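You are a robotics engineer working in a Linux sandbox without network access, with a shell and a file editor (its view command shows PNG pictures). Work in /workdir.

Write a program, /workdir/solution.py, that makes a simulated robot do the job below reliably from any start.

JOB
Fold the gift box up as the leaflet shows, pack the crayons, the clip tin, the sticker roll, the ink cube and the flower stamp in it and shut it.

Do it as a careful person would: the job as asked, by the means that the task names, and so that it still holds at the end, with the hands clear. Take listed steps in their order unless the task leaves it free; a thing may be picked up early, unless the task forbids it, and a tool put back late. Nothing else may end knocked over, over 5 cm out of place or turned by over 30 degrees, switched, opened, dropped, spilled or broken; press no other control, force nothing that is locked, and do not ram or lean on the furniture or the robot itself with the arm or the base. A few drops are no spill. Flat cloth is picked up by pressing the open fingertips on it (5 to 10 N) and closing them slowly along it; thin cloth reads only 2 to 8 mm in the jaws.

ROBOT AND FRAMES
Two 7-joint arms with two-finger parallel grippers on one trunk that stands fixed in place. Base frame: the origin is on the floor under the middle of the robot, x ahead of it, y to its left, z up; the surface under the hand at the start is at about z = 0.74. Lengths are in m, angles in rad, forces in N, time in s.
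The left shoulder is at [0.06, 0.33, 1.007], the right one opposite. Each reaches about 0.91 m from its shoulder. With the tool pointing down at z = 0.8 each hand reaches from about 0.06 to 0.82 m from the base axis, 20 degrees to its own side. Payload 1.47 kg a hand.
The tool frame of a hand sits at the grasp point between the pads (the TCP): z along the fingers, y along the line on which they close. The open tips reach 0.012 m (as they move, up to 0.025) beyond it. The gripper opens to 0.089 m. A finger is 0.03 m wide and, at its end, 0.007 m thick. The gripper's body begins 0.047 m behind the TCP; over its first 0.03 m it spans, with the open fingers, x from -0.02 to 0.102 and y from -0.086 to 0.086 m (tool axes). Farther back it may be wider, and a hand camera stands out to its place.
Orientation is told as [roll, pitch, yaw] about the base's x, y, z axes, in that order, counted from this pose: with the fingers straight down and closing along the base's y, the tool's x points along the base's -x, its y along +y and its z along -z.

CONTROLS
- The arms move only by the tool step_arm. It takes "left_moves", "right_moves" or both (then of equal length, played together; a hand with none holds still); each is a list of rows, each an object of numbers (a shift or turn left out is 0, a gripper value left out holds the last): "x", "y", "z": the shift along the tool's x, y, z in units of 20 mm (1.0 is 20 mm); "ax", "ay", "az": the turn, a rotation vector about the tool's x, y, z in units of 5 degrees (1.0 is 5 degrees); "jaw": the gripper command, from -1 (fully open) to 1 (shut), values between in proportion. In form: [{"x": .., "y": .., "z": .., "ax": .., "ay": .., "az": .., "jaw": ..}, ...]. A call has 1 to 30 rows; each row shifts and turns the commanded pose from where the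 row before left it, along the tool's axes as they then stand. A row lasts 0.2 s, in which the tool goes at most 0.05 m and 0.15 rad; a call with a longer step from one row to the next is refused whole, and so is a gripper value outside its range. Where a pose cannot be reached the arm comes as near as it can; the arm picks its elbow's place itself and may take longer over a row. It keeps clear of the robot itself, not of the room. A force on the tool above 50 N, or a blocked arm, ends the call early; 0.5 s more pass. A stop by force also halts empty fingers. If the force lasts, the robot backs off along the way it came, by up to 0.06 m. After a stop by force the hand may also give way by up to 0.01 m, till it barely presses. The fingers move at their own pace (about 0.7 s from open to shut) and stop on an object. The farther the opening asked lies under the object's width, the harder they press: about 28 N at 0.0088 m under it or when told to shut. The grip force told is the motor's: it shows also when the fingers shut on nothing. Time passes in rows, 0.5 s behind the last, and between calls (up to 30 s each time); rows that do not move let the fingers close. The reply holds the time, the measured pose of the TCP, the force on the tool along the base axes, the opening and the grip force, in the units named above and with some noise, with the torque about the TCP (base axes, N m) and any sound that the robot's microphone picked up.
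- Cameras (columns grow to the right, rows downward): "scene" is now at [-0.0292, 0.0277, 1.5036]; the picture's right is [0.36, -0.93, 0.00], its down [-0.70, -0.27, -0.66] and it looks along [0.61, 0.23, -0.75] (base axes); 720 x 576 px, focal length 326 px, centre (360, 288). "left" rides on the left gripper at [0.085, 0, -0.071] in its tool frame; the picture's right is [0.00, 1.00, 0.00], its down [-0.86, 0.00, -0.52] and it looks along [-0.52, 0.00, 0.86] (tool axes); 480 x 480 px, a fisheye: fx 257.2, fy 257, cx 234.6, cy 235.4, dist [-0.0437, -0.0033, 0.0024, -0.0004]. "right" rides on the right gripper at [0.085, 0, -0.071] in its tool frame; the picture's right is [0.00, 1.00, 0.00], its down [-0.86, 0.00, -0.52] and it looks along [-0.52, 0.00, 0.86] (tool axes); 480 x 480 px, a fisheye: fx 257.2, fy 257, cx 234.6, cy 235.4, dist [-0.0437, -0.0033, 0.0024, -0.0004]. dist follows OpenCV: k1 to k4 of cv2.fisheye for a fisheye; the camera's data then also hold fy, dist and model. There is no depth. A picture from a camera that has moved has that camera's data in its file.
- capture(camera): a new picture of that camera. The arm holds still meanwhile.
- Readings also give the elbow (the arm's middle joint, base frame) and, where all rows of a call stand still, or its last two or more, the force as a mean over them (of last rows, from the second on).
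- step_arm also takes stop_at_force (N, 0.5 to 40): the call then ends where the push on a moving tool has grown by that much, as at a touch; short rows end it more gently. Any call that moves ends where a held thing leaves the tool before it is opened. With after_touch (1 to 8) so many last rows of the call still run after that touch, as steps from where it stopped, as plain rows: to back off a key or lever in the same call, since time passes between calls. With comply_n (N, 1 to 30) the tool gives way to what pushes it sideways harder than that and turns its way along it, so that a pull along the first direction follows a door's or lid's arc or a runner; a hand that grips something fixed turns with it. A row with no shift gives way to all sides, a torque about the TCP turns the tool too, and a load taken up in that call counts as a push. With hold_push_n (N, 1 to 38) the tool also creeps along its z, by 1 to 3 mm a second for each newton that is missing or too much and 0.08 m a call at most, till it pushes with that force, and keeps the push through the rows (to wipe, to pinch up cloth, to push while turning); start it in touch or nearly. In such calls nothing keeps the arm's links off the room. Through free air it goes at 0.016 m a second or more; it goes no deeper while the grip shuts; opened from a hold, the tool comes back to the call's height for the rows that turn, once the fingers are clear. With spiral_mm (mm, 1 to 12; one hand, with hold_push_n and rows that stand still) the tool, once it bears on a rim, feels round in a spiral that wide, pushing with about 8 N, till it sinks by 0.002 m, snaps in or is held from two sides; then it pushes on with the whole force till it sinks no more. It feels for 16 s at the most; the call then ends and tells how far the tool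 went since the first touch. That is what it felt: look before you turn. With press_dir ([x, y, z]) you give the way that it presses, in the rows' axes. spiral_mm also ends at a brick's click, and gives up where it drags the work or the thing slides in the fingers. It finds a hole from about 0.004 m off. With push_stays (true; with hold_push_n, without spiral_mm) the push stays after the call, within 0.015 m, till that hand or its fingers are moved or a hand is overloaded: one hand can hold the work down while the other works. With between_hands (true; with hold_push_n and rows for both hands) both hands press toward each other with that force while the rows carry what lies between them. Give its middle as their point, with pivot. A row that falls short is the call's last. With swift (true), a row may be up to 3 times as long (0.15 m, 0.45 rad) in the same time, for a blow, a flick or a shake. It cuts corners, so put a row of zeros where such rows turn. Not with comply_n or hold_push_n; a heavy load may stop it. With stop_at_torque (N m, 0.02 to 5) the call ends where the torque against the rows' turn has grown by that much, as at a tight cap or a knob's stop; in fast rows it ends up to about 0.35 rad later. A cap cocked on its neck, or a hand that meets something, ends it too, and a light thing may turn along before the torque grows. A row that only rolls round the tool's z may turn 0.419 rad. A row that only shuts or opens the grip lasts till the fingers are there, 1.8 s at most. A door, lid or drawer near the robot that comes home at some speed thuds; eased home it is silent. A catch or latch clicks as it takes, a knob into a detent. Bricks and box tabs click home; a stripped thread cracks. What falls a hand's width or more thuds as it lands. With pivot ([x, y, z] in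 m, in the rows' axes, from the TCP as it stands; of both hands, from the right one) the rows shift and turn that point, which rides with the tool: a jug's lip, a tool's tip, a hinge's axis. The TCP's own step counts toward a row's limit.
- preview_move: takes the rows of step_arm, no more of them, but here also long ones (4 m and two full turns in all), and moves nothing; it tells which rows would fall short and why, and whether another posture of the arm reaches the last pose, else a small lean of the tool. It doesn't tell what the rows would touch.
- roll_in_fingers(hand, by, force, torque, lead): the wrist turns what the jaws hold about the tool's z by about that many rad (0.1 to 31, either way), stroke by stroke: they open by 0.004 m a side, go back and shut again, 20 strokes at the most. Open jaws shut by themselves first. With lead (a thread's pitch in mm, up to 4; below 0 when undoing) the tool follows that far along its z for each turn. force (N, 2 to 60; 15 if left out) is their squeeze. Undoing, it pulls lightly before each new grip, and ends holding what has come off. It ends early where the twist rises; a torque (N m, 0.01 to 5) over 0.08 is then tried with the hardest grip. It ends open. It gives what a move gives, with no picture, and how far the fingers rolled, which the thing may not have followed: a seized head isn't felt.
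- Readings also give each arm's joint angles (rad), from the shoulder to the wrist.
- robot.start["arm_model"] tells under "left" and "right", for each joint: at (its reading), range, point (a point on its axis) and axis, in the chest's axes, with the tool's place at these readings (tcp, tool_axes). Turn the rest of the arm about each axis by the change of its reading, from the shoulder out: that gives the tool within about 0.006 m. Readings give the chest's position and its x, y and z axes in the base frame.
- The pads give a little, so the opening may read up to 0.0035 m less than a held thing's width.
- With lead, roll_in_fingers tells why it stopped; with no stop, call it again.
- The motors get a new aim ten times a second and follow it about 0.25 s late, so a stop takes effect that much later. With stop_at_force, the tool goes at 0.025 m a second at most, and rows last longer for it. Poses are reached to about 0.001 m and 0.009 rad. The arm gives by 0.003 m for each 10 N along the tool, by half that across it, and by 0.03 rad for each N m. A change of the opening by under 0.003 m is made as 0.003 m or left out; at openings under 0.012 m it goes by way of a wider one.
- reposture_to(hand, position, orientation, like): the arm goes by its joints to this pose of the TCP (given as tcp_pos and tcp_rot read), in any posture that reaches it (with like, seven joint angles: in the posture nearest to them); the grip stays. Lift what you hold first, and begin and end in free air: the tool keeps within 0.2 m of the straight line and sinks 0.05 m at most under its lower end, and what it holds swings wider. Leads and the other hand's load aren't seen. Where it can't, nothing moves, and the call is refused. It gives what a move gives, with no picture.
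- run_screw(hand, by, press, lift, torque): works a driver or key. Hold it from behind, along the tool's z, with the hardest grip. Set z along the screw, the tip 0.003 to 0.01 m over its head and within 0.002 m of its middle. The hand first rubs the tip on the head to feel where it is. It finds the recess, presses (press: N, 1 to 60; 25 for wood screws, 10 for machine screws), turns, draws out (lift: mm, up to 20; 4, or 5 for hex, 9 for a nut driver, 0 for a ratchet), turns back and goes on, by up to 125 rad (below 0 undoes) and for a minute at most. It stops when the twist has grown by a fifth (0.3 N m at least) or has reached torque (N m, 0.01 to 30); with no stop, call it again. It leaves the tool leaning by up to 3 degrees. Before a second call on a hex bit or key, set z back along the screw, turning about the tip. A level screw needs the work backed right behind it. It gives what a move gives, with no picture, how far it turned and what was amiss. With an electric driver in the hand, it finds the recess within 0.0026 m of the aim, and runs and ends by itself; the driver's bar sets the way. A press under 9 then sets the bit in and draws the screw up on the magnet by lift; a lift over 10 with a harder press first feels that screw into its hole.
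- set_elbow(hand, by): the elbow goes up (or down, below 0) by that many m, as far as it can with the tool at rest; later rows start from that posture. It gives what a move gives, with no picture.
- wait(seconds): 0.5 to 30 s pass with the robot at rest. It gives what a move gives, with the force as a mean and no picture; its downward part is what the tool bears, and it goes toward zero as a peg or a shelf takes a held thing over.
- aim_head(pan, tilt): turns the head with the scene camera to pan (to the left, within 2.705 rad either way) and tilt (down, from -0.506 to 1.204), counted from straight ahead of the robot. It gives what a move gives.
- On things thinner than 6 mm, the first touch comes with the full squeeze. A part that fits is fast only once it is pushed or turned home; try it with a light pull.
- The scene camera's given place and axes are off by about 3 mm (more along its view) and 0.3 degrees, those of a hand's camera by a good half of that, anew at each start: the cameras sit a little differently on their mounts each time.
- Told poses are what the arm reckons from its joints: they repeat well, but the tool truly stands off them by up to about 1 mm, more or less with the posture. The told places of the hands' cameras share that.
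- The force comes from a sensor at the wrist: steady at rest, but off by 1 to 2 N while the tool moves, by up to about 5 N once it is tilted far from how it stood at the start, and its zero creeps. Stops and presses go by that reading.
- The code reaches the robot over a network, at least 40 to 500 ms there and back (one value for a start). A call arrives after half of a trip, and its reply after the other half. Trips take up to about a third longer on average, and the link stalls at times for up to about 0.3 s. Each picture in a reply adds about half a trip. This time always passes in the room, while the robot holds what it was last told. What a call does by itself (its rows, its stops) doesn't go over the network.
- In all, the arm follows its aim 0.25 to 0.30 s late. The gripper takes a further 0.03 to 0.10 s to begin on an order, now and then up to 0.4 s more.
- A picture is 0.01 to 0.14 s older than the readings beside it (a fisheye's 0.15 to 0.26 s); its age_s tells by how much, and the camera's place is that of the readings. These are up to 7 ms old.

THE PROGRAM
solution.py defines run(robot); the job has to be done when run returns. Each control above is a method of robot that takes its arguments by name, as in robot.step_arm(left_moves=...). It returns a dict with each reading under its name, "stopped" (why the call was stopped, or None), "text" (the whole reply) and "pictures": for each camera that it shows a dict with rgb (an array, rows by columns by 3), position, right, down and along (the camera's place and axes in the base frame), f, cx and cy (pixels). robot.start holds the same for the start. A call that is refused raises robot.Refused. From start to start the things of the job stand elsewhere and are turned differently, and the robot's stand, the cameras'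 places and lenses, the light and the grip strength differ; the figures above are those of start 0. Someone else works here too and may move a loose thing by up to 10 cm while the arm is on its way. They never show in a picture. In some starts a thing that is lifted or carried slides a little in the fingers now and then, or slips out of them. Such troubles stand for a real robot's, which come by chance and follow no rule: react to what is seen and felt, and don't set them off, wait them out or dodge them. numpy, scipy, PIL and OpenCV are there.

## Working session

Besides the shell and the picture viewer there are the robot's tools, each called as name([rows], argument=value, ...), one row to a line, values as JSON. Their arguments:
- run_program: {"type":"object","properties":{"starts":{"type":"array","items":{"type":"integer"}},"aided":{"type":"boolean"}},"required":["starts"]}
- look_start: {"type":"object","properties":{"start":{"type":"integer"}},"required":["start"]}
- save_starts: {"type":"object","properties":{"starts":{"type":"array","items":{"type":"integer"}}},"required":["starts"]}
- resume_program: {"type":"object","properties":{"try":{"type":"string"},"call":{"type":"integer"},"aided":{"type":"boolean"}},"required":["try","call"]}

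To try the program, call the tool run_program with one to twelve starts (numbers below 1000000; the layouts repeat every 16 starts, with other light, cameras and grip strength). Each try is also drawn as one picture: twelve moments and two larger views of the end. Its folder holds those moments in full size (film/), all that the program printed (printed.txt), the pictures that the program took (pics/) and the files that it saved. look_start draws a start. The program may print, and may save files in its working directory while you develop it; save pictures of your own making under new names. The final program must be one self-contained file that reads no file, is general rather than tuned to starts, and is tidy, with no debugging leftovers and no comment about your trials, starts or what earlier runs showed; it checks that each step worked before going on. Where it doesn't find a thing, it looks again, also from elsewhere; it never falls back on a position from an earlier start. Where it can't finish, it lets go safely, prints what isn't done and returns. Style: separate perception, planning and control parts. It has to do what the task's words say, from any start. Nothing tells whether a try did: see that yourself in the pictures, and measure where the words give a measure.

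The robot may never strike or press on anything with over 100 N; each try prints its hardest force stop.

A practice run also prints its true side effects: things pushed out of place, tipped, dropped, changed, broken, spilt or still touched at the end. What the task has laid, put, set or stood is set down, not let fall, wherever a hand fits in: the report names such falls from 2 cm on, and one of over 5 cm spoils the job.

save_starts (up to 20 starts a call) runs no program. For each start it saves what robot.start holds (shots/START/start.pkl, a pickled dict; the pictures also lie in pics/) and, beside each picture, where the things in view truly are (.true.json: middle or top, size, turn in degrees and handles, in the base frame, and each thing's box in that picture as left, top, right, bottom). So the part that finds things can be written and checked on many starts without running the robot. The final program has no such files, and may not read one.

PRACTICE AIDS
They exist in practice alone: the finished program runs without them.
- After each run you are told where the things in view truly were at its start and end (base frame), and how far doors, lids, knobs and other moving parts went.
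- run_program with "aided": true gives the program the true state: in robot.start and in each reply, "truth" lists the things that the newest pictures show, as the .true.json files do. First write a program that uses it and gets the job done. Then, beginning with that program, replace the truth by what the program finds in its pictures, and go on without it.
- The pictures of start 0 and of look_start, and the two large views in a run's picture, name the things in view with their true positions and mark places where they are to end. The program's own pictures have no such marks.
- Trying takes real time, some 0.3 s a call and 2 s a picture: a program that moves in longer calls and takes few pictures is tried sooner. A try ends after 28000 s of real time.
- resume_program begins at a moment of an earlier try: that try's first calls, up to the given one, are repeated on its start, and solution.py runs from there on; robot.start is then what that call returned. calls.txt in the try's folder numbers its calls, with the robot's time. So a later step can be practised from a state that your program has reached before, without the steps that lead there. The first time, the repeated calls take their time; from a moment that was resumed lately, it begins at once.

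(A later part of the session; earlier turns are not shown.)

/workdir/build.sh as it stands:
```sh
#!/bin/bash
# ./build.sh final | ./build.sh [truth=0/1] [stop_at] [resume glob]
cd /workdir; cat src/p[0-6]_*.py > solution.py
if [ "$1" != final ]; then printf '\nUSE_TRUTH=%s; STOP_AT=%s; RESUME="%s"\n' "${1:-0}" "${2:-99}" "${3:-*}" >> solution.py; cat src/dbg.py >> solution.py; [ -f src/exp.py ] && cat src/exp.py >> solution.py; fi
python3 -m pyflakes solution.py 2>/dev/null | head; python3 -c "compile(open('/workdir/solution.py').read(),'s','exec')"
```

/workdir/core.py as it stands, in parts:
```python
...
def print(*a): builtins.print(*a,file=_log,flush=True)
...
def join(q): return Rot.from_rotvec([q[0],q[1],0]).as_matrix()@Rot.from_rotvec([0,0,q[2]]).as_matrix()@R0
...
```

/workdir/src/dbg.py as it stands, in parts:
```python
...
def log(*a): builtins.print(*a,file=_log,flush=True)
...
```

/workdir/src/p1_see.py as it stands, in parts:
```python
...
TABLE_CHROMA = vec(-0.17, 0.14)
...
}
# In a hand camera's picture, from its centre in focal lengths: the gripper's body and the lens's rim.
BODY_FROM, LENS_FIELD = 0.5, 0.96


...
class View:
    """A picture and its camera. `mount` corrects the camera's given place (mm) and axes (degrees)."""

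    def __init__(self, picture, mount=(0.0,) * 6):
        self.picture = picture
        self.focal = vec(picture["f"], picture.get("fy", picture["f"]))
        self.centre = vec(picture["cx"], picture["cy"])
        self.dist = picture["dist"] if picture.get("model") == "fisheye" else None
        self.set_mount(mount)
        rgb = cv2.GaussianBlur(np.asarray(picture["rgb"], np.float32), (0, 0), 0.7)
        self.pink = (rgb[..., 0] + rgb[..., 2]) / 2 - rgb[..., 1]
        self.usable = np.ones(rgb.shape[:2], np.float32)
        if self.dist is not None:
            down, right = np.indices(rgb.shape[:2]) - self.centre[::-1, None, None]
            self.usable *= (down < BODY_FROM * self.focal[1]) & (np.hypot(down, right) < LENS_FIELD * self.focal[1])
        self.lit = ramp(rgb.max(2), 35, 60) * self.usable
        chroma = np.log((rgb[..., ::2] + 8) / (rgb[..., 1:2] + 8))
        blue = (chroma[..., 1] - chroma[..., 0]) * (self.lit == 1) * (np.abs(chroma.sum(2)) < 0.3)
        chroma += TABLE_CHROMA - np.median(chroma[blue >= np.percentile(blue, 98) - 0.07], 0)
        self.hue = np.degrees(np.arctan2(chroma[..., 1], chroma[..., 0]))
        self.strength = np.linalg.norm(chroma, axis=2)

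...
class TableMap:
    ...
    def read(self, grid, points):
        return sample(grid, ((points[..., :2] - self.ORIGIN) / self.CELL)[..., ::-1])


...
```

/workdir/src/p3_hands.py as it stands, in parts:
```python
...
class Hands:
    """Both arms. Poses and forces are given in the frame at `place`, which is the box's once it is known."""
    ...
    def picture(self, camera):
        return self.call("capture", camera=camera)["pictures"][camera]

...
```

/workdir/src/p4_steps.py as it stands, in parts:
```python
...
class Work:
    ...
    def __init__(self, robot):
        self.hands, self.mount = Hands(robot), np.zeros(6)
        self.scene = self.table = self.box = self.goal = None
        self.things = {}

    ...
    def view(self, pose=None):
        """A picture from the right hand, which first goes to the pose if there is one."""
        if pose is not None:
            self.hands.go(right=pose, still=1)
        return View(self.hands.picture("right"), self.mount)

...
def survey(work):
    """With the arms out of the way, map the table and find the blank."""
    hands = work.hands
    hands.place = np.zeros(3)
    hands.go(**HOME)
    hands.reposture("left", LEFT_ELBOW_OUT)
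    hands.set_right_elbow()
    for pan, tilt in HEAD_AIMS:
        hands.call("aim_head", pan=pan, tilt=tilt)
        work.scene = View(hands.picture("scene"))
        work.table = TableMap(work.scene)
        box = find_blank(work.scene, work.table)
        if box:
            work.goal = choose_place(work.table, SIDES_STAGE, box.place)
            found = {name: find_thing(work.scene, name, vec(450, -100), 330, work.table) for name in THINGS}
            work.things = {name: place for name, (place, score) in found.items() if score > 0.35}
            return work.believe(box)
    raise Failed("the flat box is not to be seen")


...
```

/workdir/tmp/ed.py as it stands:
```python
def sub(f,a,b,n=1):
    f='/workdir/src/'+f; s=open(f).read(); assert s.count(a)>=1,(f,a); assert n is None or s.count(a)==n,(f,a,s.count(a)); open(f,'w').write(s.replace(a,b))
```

```bash
cd /workdir; sed -n '/== STEP 7/,$p' runs/060_start8/log.txt | sed -E 's/(B|F|I|Lid|SL|SR|T|Tk|eLB|eLF|eRB|eRF|wL|wR)=-?[0-9]+ //g' | cut -c1-150 | head -50; cat tmp/sh.py; ls runs/060_start8/pics | head -80 | tr '\n' ' '
```

```text
== STEP 7 pack the crayons from call 169 t=389
#170 aim_at<pack |r 169.1,-264.4,74.2 F -0.2,0.0,0.2 o55.6 | box 0,-2 y-1 t0
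  FIND crayons 0.63 [631. -85.  87.] err [1. 3.] 1 z [0.744, 0.762] tilt 0
#172 carry<pack |r 165.2,-257.1,37.8 F 0.0,0.1,0.5 o55.6 | box 0,-2 y-1 t0
#173 carry<pack |r 165.3,-257.3,9.4 F 0.2,-0.1,0.5 o55.6 | box 0,-2 y-1 t0
#174 carry<pack |r 165.2,-257.4,10.1 F 0.0,0.2,0.3 o38.0 | box 0,-2 y-1 t0
#175 carry<pack |r 24.3,-43.9,58.5 F -0.0,-0.1,-0.1 o38.0 | box -0,-2 y-1 t0
#177 carry<pack |r 24.5,-44.3,35.6 F -0.3,0.1,0.1 o38.0 | box -0,1 y-1 t0
#178 carry<pack |r 24.5,-43.1,8.1 F -0.2,0.0,0.8 o38.0 | box -1,1 y-1 t0
    !! stopped in row 2 (right hand): the force on the tool changed by as much as was asked; the commanded pose now lies on the row's line, as far alo
#179 set_down<pack |r 24.1,-42.9,75.3 F -0.2,-0.2,0.3 o43.9 | box -1,1 y-1 t0
  FIND crayons 0.24 [491.5 116.6  93. ] err [ 1.5 -5.4] 2 z [0.743, 0.761] tilt 0
#181 pack<f |r 24.7,-150.3,84.8 F 0.7,-0.1,0.2 o43.9 | box -0,1 y-1 t0
#182 reposture<set_right_elbow | box -0,1 y-1 t0
== TROUBLE pack the crayons Failed('the crayons is not at its place in the box')
#183 let_go<withdraw |l -15.3,241.4,249.1 F -0.1,-0.6,0.4 o36.8 | box -0,1 y-1 t0
#184 let_go<withdraw |r 24.1,-149.5,144.2 F 0.0,0.0,-0.3 o56.0 | box -0,1 y-1 t0
#185 withdraw<<module> |r -0.1,-150.1,199.9 F 0.1,-0.7,0.8 o88.8 | box -1,1 y-1 t0
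#186 reposture<withdraw | box -1,1 y-1 t0
#187 withdraw<<module> |l -20.6,228.9,150.1 F -0.4,-1.1,0.1 o36.8 | box -1,1 y-1 t0
#188 reposture<withdraw | box -1,1 y-1 t0
#189 look<<module> |r 44.6,-51.7,195.3 F 0.3,-0.7,1.3 o88.8 | box -0,1 y-1 t0
#191 look<<module> |r -0.1,-149.5,200.1 F 0.4,-0.9,1.4 o88.8 | box -1,1 y-1 t0
#193 reposture<set_right_elbow | box -1,1 y-1 t0
  LOOK pack the crayons views 2 err [0.2 0.8 0.2] sup 0.71 0.5s
== STEP 7 pack the crayons from call 193 t=435
#194 aim_at<pack |r 24.7,-44.9,73.8 F -0.2,-0.1,0.2 o55.6 | box -0,-1 y-0 t0
  FIND crayons 0.70 [492.5 126.6  87. ] err [2.5 4.6] -4 z [0.743, 0.761] tilt 0
#196 aim_at<pack |r 27.9,-43.6,73.3 F -0.1,0.1,0.3 o55.6 | box -0,-1 y-0 t0
  FIND crayons 0.25 [490.5 115.6  90. ] err [ 0.5 -6.4] -1 z [0.743, 0.761] tilt 0
#198 search_thing<aim_at |r 28.0,-43.5,160.2 F 0.2,-0.4,0.7 o88.8 | box -0,-1 y-0 t0
  FIND crayons 0.75 [491.5 125.6  93. ] err [1.5 3.6] 2 z [0.743, 0.761] tilt 0
#200 aim_at<pack |r 27.0,-44.3,73.1 F 0.1,-0.0,0.0 o55.6 | box -0,-1 y-0 t0
  FIND crayons 0.23 [491.5 105.6  90. ] err [  1.5 -16.4] -1 z [0.743, 0.761] tilt 0
#202 search_thing<aim_at |r 27.1,-44.3,160.4 F 0.2,-0.3,0.7 o88.8 | box -0,-1 y-0 t0
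  FIND crayons 0.77 [492.5 124.6  93. ] err [2.5 2.6] 2 z [0.743, 0.761] tilt 0
#204 aim_at<pack |r 27.9,-45.7,73.4 F -0.2,-0.1,0.5 o56.0 | box -0,-1 y-0 t0
  FIND crayons 0.23 [492.5 107.6  90. ] err [  2.5 -14.4] -1 z [0.743, 0.761] tilt 0
#206 search_thing<aim_at |r 28.2,-45.4,159.3 F 0.1,-0.4,0.7 o88.4 | box -0,-1 y-0 t0
  FIND crayons 0.75 [491.5 125.6  93. ] err [1.5 3.6] 2 z [0.743, 0.761] tilt 0
#208 aim_at<pack |r 26.8,-44.7,73.3 F 0.2,-0.1,0.4 o56.0 | box -0,-1 y-0 t0
  FIND crayons 0.23 [491.5 106.6  90. ] err [  1.5 -15.4] -1 z [0.743, 0.761] tilt 0
#210 search_thing<aim_at |r 26.7,-44.3,159.3 F -0.2,-0.3,0.8 o88.8 | box -0,-1 y-0 t0
  FIND crayons 0.78 [492.5 124.6  93. ] err [2.5 2.6] 2 z [0.743, 0.761] tilt 0
== TROUBLE pack the crayons Failed('the crayons does not stay where it was seen')
#212 let_go<withdraw |l -21.1,238.3,208.9 F -0.3,-0.5,0.4 o48.8 | box -0,-1 y-0 t0
#213 let_go<withdraw |r 26.7,-55.2,218.4 F 0.2,-0.7,0.6 o88.8 | box -0,-1 y-0 t0
#214 withdraw<<module> |r -0.1,-149.8,199.4 F 0.2,-0.7,1.5 o88.8 | box -0,-1 y-0 t0
#215 reposture<withdraw | box -0,-1 y-0 t0
#216 withdraw<<module> |l -19.8,229.7,149.7 F -0.3,-0.7,0.2 o48.8 | box -0,-1 y-0 t0
# sheet of saved pictures: sh.py out cols run:call[,call..] ...
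exec(open('/workdir/tmp/tv.py').read())
ims=[]
for a in sys.argv[3:]:
    r,c=a.split(':'); S=pickle.load(open(glob.glob('/workdir/runs/%s/shots.pkl'%r.replace('s','_start',1))[0],'rb'))
    for s in S:
        if c=='all' or str(s['n']) in c.split(','):
            im=np.ascontiguousarray(s['pic']['rgb'][...,::-1]); im=np.ascontiguousarray(cv2.resize(im,(480*im.shape[1]//im.shape[0],480))[:,-480:]); cv2.putText(im,'%s #%d %s'%(r,s['n'],s['where']),(4,14),0,0.45,(0,255,255),1); ims.append(im)
cols=int(sys.argv[2])
while len(ims)%cols: ims.append(ims[0]*0)
cv2.imwrite(sys.argv[1],np.vstack([np.hstack(ims[i:i+cols]) for i in range(0,len(ims),cols)]))
000_left.json 000_left.png 000_right.json 000_right.png 000_scene.json 000_scene.png 006_scene.json 006_scene.png 008_right.json 008_right.png 019_right.json 019_right.png 021_right.json 021_right.png 024_right.json 024_right.png 050_right.json 050_right.png 052_right.json 052_right.png 077_right.json 077_right.png 079_right.json 079_right.png 098_right.json 098_right.png 101_right.json 101_right.png 108_right.json 108_right.png 120_right.json 120_right.png 122_right.json 122_right.png 152_right.json 152_right.png 154_right.json 154_right.png 197_right.json 197_right.png 199_right.json 199_right.png 202_right.json 202_right.png 204_right.json 204_right.png 207_right.json 207_right.png 213_right.json 213_right.png 217_right.json 217_right.png 228_right.json 228_right.png 230_right.json 230_right.png 233_right.json 233_right.png 235_right.json 235_right.png 237_right.json 237_right.png 239_right.json 239_right.png 242_right.json 242_right.png 244_right.json 244_right.png 246_right.json 246_right.png 248_right.json 248_right.png 250_right.json 250_right.png 259_right.json 259_right.png 261_right.json 261_right.png 264_right.json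 264_right.png 
```

```bash
cd /workdir; grep -h "LOOK\|TROUBLE" runs/060_*/log.txt | cut -c1-170 | sort -s -k2,5 | head -70
```

```text
== TROUBLE pack the crayons Failed('the crayons is not at its place in the box')
== TROUBLE pack the crayons Failed('the crayons does not stay where it was seen')
== TROUBLE pack the crayons Failed('the crayons does not stay where it was seen')
== TROUBLE pack the crayons Failed('the crayons does not stay where it was seen')
== TROUBLE pack the crayons Failed('the crayons does not stay where it was seen')
  LOOK crease the side flaps views 2 err [1.1 0.2 0.1] sup 0.98 SL 46/45(1.0) SR 21/21(1.0) 0.6s
  LOOK crease the side flaps views 2 err [ 0.7  0.2 -0.2] sup 0.98 SL 45/45(1.0) SR 20/20(1.0) 0.6s
  LOOK crease the side flaps views 2 err [-0.3  0.3 -0. ] sup 0.97 SL 48/47(1.0) SR 22/22(1.0) 0.6s
  LOOK crease the side flaps views 2 err [0.2 1.4 0.2] sup 0.97 SL 48/45(1.0) SR 24/23(1.0) 0.6s
  LOOK crease the side flaps views 2 err [-0.5  0.8  0.5] sup 0.93 SL 48/46(1.0) SR 27/27(1.0) 0.6s
  LOOK fold and latch the front wall views 2 err [ 1.1 -0.4  0.1] sup 0.94 F 87/89(1.0) 0.6s
  LOOK fold and latch the front wall views 2 err [ 1.1  0.1 -0. ] sup 0.89 F 88/89(1.0) 0.6s
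  LOOK fold and latch the front wall views 2 err [-0.6  0.1  0.3] sup 0.95 F 88/89(1.0) 0.6s
  LOOK fold and latch the front wall views 2 err [0.6 0.8 0.4] sup 0.73 F 88/89(0.5) 0.5s
  LOOK fold and latch the front wall views 2 err [-0.4  0.4  0.8] sup 0.82 F 87/89(1.0) 0.6s
  LOOK fold back wall, wings and tuck views 2 err [1.  0.  0.2] sup 0.83 B 43/42(0.9) Tk 57/55(1.0) wL 93/91(1.0) wR 92/91(1.0) 0.7s
  LOOK fold back wall, wings and tuck views 2 err [1.3 0.1 0.1] sup 0.82 B 41/41(0.9) Tk 54/53(1.0) wL 94/92(1.0) wR 90/91(0.9) 0.7s
  LOOK fold back wall, wings and tuck views 2 err [-0.4  0.2  0.3] sup 0.83 B 43/42(0.8) Tk 57/54(1.0) wL 95/93(1.0) wR 92/92(1.0) 0.7s
  LOOK fold back wall, wings and tuck views 4 err [0.1 2.  0.3] sup 0.61 B 43/42(0.9) Tk 54/52(0.9) wL 94/92(1.0) wR 82/91(0.7) 6.1s
  LOOK fold back wall, wings and tuck views 2 err [-0.9  0.5  0.7] sup 0.86 B 42/40(0.8) Tk 56/52(1.0) wL 93/91(1.0) wR 92/92(0.9) 0.7s
  LOOK fold the left ears in views 2 err [ 1.5 -0.7  0.2] sup 0.96 SL 83/82(1.0) eLF 83/83(0.9) eLB 90/89(1.0) 0.6s
  LOOK fold the left ears in views 2 err [ 0.8  0.  -0.1] sup 0.92 SL 83/82(1.0) eLF 83/83(0.8) eLB 88/88(0.9) 0.6s
  LOOK fold the left ears in views 2 err [-0.1  0.1  0.1] sup 0.92 SL 85/84(1.0) eLF 85/85(0.8) eLB 90/89(0.9) 0.6s
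  LOOK fold the left ears in views 2 err [0.7 1.2 0.1] sup 0.88 SL 84/82(0.9) eLF 84/84(0.8) eLB 92/91(0.8) 0.6s
  LOOK fold the left ears in views 2 err [-0.3  0.5  0.6] sup 0.86 SL 81/80(0.9) eLF 83/82(0.8) eLB 91/90(0.9) 0.6s
  LOOK fold the right ears in views 1 err [ 1.1 -0.8  0.3] sup 0.94 0.3s
  LOOK fold the right ears in views 2 err [ 1.5 -0.6  0.2] sup 0.94 SR 82/81(1.0) eRF 83/83(0.9) eRB 88/86(1.0) 0.6s
  LOOK fold the right ears in views 1 err [ 1.1  0.1 -0.1] sup 0.88 0.3s
  LOOK fold the right ears in views 2 err [ 1. -0. -0.] sup 0.91 SR 81/81(1.0) eRF 83/83(0.8) eRB 86/85(0.9) 0.6s
  LOOK fold the right ears in views 1 err [-0.1 -0.6  0.3] sup 0.89 0.3s
  LOOK fold the right ears in views 2 err [-0.4 -0.1 -0. ] sup 0.92 SR 83/83(0.6) eRF 84/83(0.8) eRB 90/88(0.9) 0.6s
  LOOK fold the right ears in views 1 err [-0.1  1.4  0.3] sup 0.76 0.3s
  LOOK fold the right ears in views 2 err [-0.1  1.4  0.2] sup 0.77 SR 84/82(0.1) eRF 83/82(0.7) eRB 85/84(0.6) 2.4s
  LOOK fold the right ears in views 1 err [-0.7  0.5  0.8] sup 0.75 0.3s
  LOOK fold the right ears in views 2 err [-0.7  0.8  0.7] sup 0.79 SR 83/82(0.1) eRF 82/83(0.8) eRB 87/85(0.8) 2.5s
  LOOK fold the side walls up views 2 err [ 1.3 -0.5  0.1] sup 0.97 SL 84/83(0.9) SR 82/81(0.9) eLF -34/-35(1.0) eLB -35/-35(1.0) eRF -25/-27(0.7) eRB -27/-27(1.0) 0.7s
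  LOOK fold the side walls up views 2 err [ 1.1 -0.4 -0.1] sup 0.93 SL 83/83(0.9) SR 82/81(0.7) eLF -35/-34(1.0) eLB -35/-34(1.0) eRF -22/-23(0.8) eRB -23/-23(0.8) 3.1s
  LOOK fold the side walls up views 2 err [ 0.1 -0.   0.2] sup 0.94 SL 85/84(0.9) SR 83/82(0.8) eLF -35/-35(1.0) eLB -35/-35(1.0) eRF -25/-26(0.6) eRB -26/-26(0.9) 0.7s
  LOOK fold the side walls up views 2 err [0.6 1.1 0.2] sup 0.89 SL 84/82(0.9) SR 82/81(0.5) eLF -33/-33(1.0) eLB -33/-33(1.0) eRF -40/-29(0.0) eRB -29/-29(0.5) 3.0s
  LOOK fold the side walls up views 2 err [-0.5  0.6  0.7] sup 0.88 SL 84/83(0.9) SR 83/81(0.5) eLF -34/-34(1.0) eLB -34/-34(1.0) eRF -27/-28(0.5) eRB -28/-28(0.9) 3.0s
  LOOK lay the box out views 3 err [ 1.1 -0.6  0.1] sup 0.99 1.2s mount [ 1.1  1.9 -3.4 -0.1  0.1 -0. ]
  LOOK lay the box out views 3 err [ 0.9  0.4 -0. ] sup 0.98 1.1s mount [ 0.1  0.7  2.1 -0.1 -0.1  0.1]
  LOOK lay the box out views 3 err [-0.   0.5  0. ] sup 0.99 1.2s mount [-2.7  0.8  2.5 -0.   0.2 -0. ]
  LOOK lay the box out views 3 err [-0.2  1.2  0.1] sup 0.98 1.2s mount [ 0.9  0.7  0.8 -0.   0.1 -0.1]
  LOOK lay the box out views 3 err [-1.2  1.6  0.4] sup 0.99 1.2s mount [ 0.2  0.3 -3.8 -0.1  0.4 -0.3]
  LOOK pack the crayons views 2 err [0.2 0.8 0.2] sup 0.71 0.5s
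  LOOK pack the crayons views 2 err [0.7 0.9 0.2] sup 0.72 0.6s
  LOOK pack the crayons views 2 err [0.2 0.9 0.2] sup 0.70 0.6s
  LOOK pack the crayons views 2 err [0.1 1.  0.1] sup 0.72 0.6s
  LOOK shut the lid views 2 err [ 1.2  0.7 -0.1] sup 0.76 B 86/87(0.9) Lid 97/95(1.0) 0.6s
  LOOK shut the lid views 2 err [0.9 0.8 0.4] sup 0.74 B 86/88(0.9) Lid 95/94(1.0) 0.6s
  LOOK shut the lid views 2 err [-0.2  0.5  0.2] sup 0.79 B 87/87(0.9) Lid 94/94(1.0) 0.6s
  LOOK shut the lid views 2 err [-0.9  1.5  0.9] sup 0.82 B 87/87(0.9) Lid 95/95(1.0) 0.6s
```

```bash
cd /workdir; cat tmp/tv.py; python3 tmp/sh.py tmp/s.png 3 060s8:171,176,180,195,197,199
```

```text
import sys,glob,pickle,time,builtins
exec("".join(open("/workdir/src/"+f).read() for f in ("p0_geometry.py","p1_see.py","p2_plan.py")))
sys.path.insert(0,'/workdir/tmp')
PIV={'left side':(0,91.6),'right side':(0,-91.6),'front wall':(-71.6,0),'back wall':(71.6,0)}
NAMES={'front wall':'front','wall top':'rim','inner wall':'inner','back wall':'back','lid flap':'tuck','left lid wing':'left wing','right lid wing':'right wing'}
np.set_printoptions(precision=1,suppress=True,linewidth=200)
def truth_pose(T):
    b=T['gift box']; A=[(0,0)]; Bq=[b['centre'][:2]]; y=np.radians(b['yaw']+90)
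    for n,p in PIV.items():
        t=T.get('gift box '+n)
        if t: A.append(p); Bq.append(t['pivot'][:2])
    A=np.array(A)/1000; Bq=np.array(Bq); a=A-A.mean(0); q=Bq-Bq.mean(0)
    if len(A)>2: y=np.clip(np.arctan2((a[:,0]*q[:,1]-a[:,1]*q[:,0]).sum(),(a*q).sum()),y-0.0087,y+0.0087)
    c,s=np.cos(y),np.sin(y); return np.r_[(Bq.mean(0)-np.array([[c,-s],[s,c]])@A.mean(0))*1000,np.degrees(y)]
def truth_folds(T): return {NAMES.get(n[9:],n[9:]):t['now'] for n,t in T.items() if 'now' in t}
def draw(view,box,tag=''):
    im=cv2.resize(np.ascontiguousarray(view.picture['rgb'][...,::-1]),None,fx=2,fy=2,interpolation=cv2.INTER_CUBIC)
    e=Edges(view,box).search(box,3); ok=e.seen&(np.abs(e.misfit(box))<1.8)
    for p,l,o in zip(e.pixels(box),e.lines,ok): cv2.circle(im,tuple(np.round((p*2+0.5)*8).astype(int)),12,((255,255,0) if l else (0,255,0)) if o else (0,0,255),-1,shift=3)
    cv2.putText(im,tag,(4,24),0,0.9,(0,255,255),2); return im
```

View /workdir/tmp/s.png

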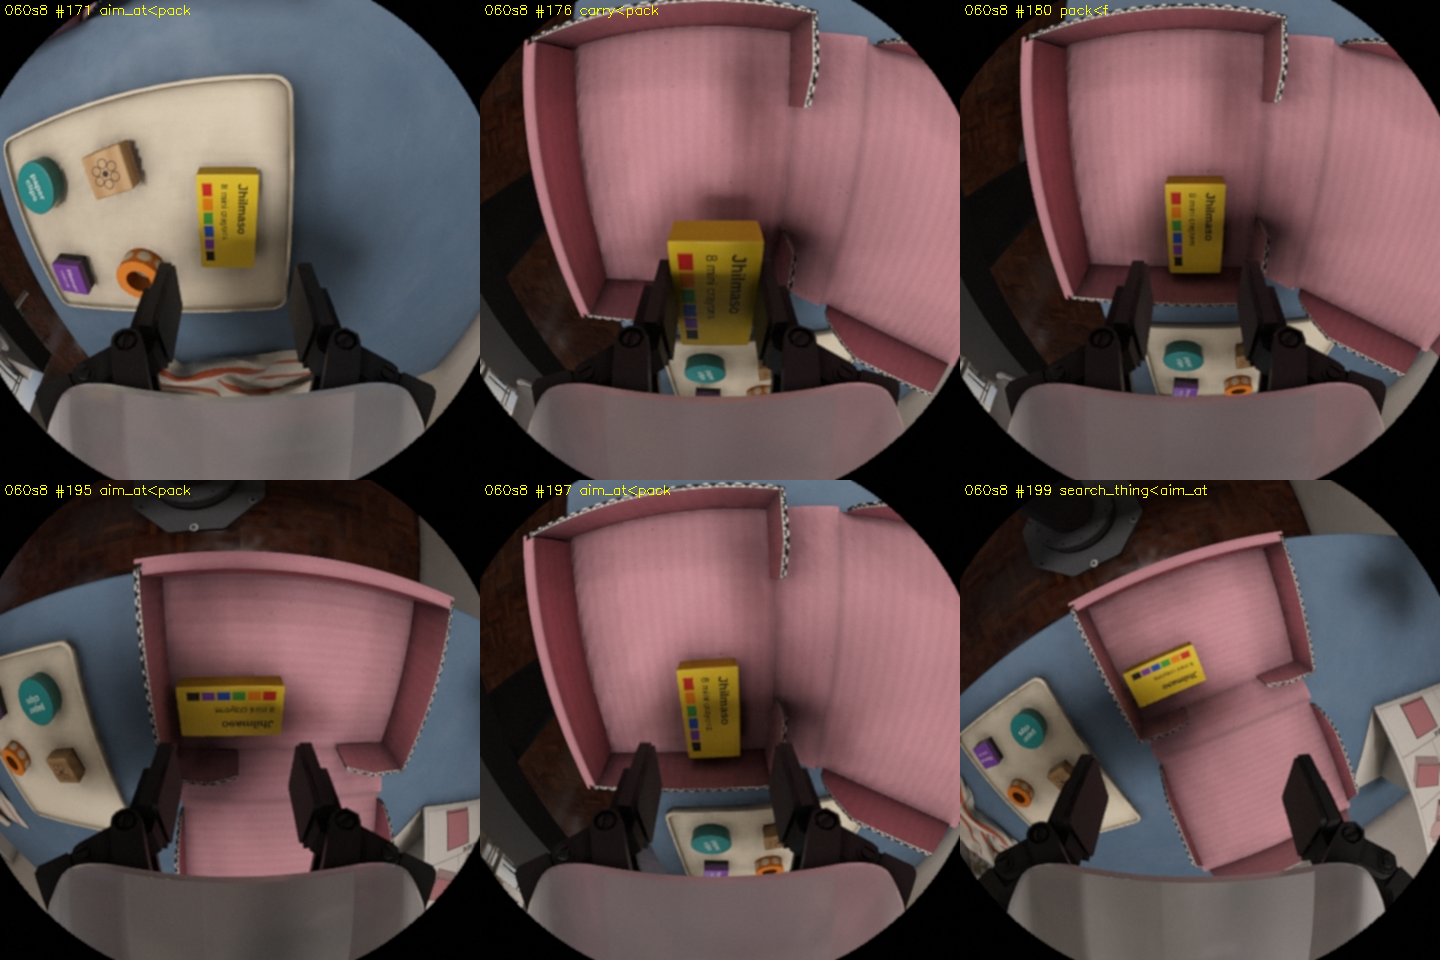

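```bash
cd /workdir; cat > tmp/wb.py <<'E'
exec(open('/workdir/tmp/tv.py').read())
for f in sorted(glob.glob('/workdir/runs/060*/shots.pkl')+glob.glob('/workdir/runs/055*[45]/shots.pkl')):
    S=pickle.load(open(f,'rb')); out=[]
    for s in S:
        if s['pic'].get('model')!='fisheye': continue
        v=View(s['pic']); rgb = cv2.GaussianBlur(np.asarray(s['pic']["rgb"], np.float32), (0, 0), 0.7)
        chroma = np.log((rgb[..., ::2] + 8) / (rgb[..., 1:2] + 8))
        blue = (chroma[..., 1] - chroma[..., 0]) * (v.lit == 1) * (np.abs(chroma.sum(2)) < 0.3)
        m=blue >= np.percentile(blue, 98) - 0.07
        out.append((s['n'],*(100*np.median(chroma[m], 0)),np.median(rgb[m][:,1])))
    out=np.array(out); print(f[-22:-10],' '.join('%d:%.0f,%.0f,%.0f'%tuple(o) for o in out[:42]))
E
python3 tmp/wb.py
```

```text
s/055_start4 7:-19,18,106 15:-20,18,96 17:-21,19,95 19:-20,18,98 39:-20,19,97 41:-19,19,95 60:-20,19,101 62:-19,19,99 77:-20,19,97 79:-19,19,98 85:-19,19,98 95:-19,18,87 97:-19,18,97 125:-19,19,105 127:-20,19,101 164:-19,19,100 166:-20,19,98 169:-20,19,96 174:-19,18,98 178:-19,19,105 182:-19,18,104 187:-19,19,112 191:-19,19,107 195:-20,19,88 200:-20,19,91 204:-20,19,98 208:-19,18,101 213:-19,19,106 217:-20,19,96 221:-19,18,110 226:-19,19,106 230:-19,19,91 253:-20,19,102 255:-20,19,102
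s/055_start5 7:-15,19,106 15:-16,19,104 17:-17,20,97 19:-16,19,94 38:-17,20,95 40:-16,19,105 59:-16,20,89 61:-16,19,106 76:-16,20,95 78:-16,19,104 84:-15,19,102 94:-15,19,96 96:-15,19,96 121:-16,20,97 123:-16,20,104 160:-16,20,106 162:-15,19,113 165:-16,19,90 170:-16,20,108 174:-15,20,117 178:-16,19,102 183:-15,19,108 187:-15,19,120 191:-15,18,109 196:-16,20,111 200:-16,20,111 204:-15,19,105 209:-16,20,112 213:-16,20,103 217:-15,20,96 222:-15,20,109 226:-15,19,109 249:-16,19,107 251:-16,20,100 253:-16,20,105
s/060_start1 7:-11,9,130 15:-11,10,107 17:-12,10,134 19:-12,10,113 39:-12,10,118 41:-12,10,112 60:-12,10,120 62:-11,10,117 77:-12,10,110 79:-12,10,110 85:-11,10,114 95:-11,10,108 97:-11,10,120 123:-12,10,109 125:-12,10,124 162:-11,10,113 164:-11,10,132 167:-12,10,112 172:34,1,119 176:-10,9,132 180:-10,10,117 185:-11,9,141 189:-11,9,135 193:-11,10,114 198:-12,10,126 202:-12,10,111 206:-10,9,118 211:-12,10,127 215:-12,10,128 219:-11,10,125 224:-11,10,117 228:-11,10,109 251:-12,10,117 253:-12,10,124
/060_start11 7:-10,9,130 15:-11,10,110 17:-12,10,120 19:-11,10,108 39:-12,10,115 41:-11,10,103 60:-11,10,118 62:-11,10,116 77:-12,10,112 79:-11,10,109 85:-11,10,111 95:-11,11,102 97:-11,10,127 123:-11,10,113 125:-11,10,105 162:-10,10,119 164:-11,10,125 167:-11,10,113 172:-11,10,127 176:-11,10,138 180:-11,10,99 185:-11,9,117 189:-10,9,138 193:-11,10,114 198:-11,10,119 202:-11,10,111 206:-11,10,102 211:-11,10,124 215:-11,10,132 219:-11,10,90 224:-11,10,120 228:-11,10,117 251:-11,10,102 253:-11,10,108
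/060_start13 7:-15,12,119 15:-15,13,113 17:-16,14,121 19:-15,13,112 39:-16,14,113 41:-15,13,110 60:-16,14,108 62:-15,13,107 77:-16,14,111 79:-15,13,106 85:-15,13,105 95:-15,13,112 97:-15,13,107 122:-15,13,107 124:-16,14,115 161:-15,13,119 163:-15,13,126 166:-15,13,104 171:-15,13,124 175:-15,13,114 179:-14,13,114 184:-15,13,128 188:-15,13,128 192:-15,13,106 197:-15,13,137 201:-15,13,124 205:-14,13,124 210:-15,13,135 214:-15,13,125 218:-15,13,116 223:-15,13,115 227:-15,13,130 250:-15,13,131 252:-15,13,108
s/060_start8 7:-12,12,120 15:-14,13,103 17:-15,14,96 19:-15,14,94 39:-15,14,100 41:-14,14,103 60:-15,14,103 62:-14,14,99 77:-15,13,113 79:-14,14,97 85:-14,14,97 95:-14,14,90 97:-14,14,104 123:-14,13,101 125:-15,14,102 162:-14,13,98 164:-14,14,97 166:-14,14,93 168:-14,13,106 171:-14,13,98 176:33,3,86 180:33,3,82 190:-15,13,104 192:-14,13,105 195:-15,14,93 197:33,3,84 199:-14,14,98 201:33,3,85 203:-14,14,106 205:33,3,86 207:-14,14,94 209:33,3,84 211:-14,14,103 219:-14,13,115 221:-14,13,102 224:33,3,87 226:-14,14,107 228:33,3,79 230:-14,14,102 232:33,3,87 234:-14,14,103 236:33,3,82
s/060_start9 7:-8,10,113 15:-9,11,98 17:-10,12,111 19:-9,11,109 39:-10,12,104 41:-9,11,109 60:-10,12,107 62:-9,11,108 77:-10,11,116 79:-9,11,103 85:-9,11,102 95:-9,12,95 97:-9,11,103 122:-9,11,107 124:-10,11,110 161:-9,11,99 163:-9,12,107 166:-8,11,98 171:38,1,89 175:-7,10,99 179:-9,11,100 184:-9,11,121 188:-9,11,114 192:-9,11,105 197:-9,11,113 201:-9,11,113 205:-9,11,93 210:-9,11,119 214:-9,11,107 218:-9,11,109 223:-9,10,100 227:-9,11,104 250:-10,12,118 252:-9,11,108
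```

```bash
cd /workdir; cat > tmp/e.py <<'E'
exec(open('/workdir/tmp/ed.py').read())
f='/workdir/src/p1_see.py'
sub(f,'''    """A picture and its camera. `mount` corrects the camera's given place (mm) and axes (degrees)."""

    def __init__(self, picture, mount=(0.0,) * 6):
''','''    """A picture and its camera.

    `mount` corrects the camera's given place (mm) and axes (degrees). `tints` gathers the table's
    colour in this camera's pictures, since a single one may show too little of it.
    """

    def __init__(self, picture, tints, mount=(0.0,) * 6):
''')
sub(f,'''        chroma += TABLE_CHROMA - np.median(chroma[blue >= np.percentile(blue, 98) - 0.07], 0)
''','''        tints.append(np.median(chroma[blue >= np.percentile(blue, 98) - 0.07], 0))
        chroma += TABLE_CHROMA - np.median(tints, 0)
''')
sub(f,'''}
# In a hand camera's''','''}

# In a hand camera's''')
f='/workdir/src/p4_steps.py'
sub(f,'''        self.hands, self.mount = Hands(robot), np.zeros(6)
''','''        self.hands, self.tints, self.mount = Hands(robot), [], np.zeros(6)
''')
sub(f,'View(self.hands.picture("right"), self.mount)','View(self.hands.picture("right"), self.tints, self.mount)')
sub(f,'View(hands.picture("scene"))','View(hands.picture("scene"), [])')
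E
python3 tmp/e.py; ./build.sh 0
```

```text
Traceback (most recent call last):
  File "/workdir/tmp/e.py", line 3, in <module>
    sub(f,'''    """A picture and its camera. `mount` corrects the camera's given place (mm) and axes (degrees)."""
    ~~~^^^^^^^^^^^^^^^^^^^^^^^^^^^^^^^^^^^^^^^^^^^^^^^^^^^^^^^^^^^^^^^^^^^^^^^^^^^^^^^^^^^^^^^^^^^^^^^^^^^^^^^^^^^^
    
    
    ...<7 lines>...
        def __init__(self, picture, tints, mount=(0.0,) * 6):
        ^^^^^^^^^^^^^^^^^^^^^^^^^^^^^^^^^^^^^^^^^^^^^^^^^^^^^
    ''')
    ^^^^
  File "<string>", line 2, in sub
FileNotFoundError: [Errno 2] No such file or directory: '/workdir/src//workdir/src/p1_see.py'
```

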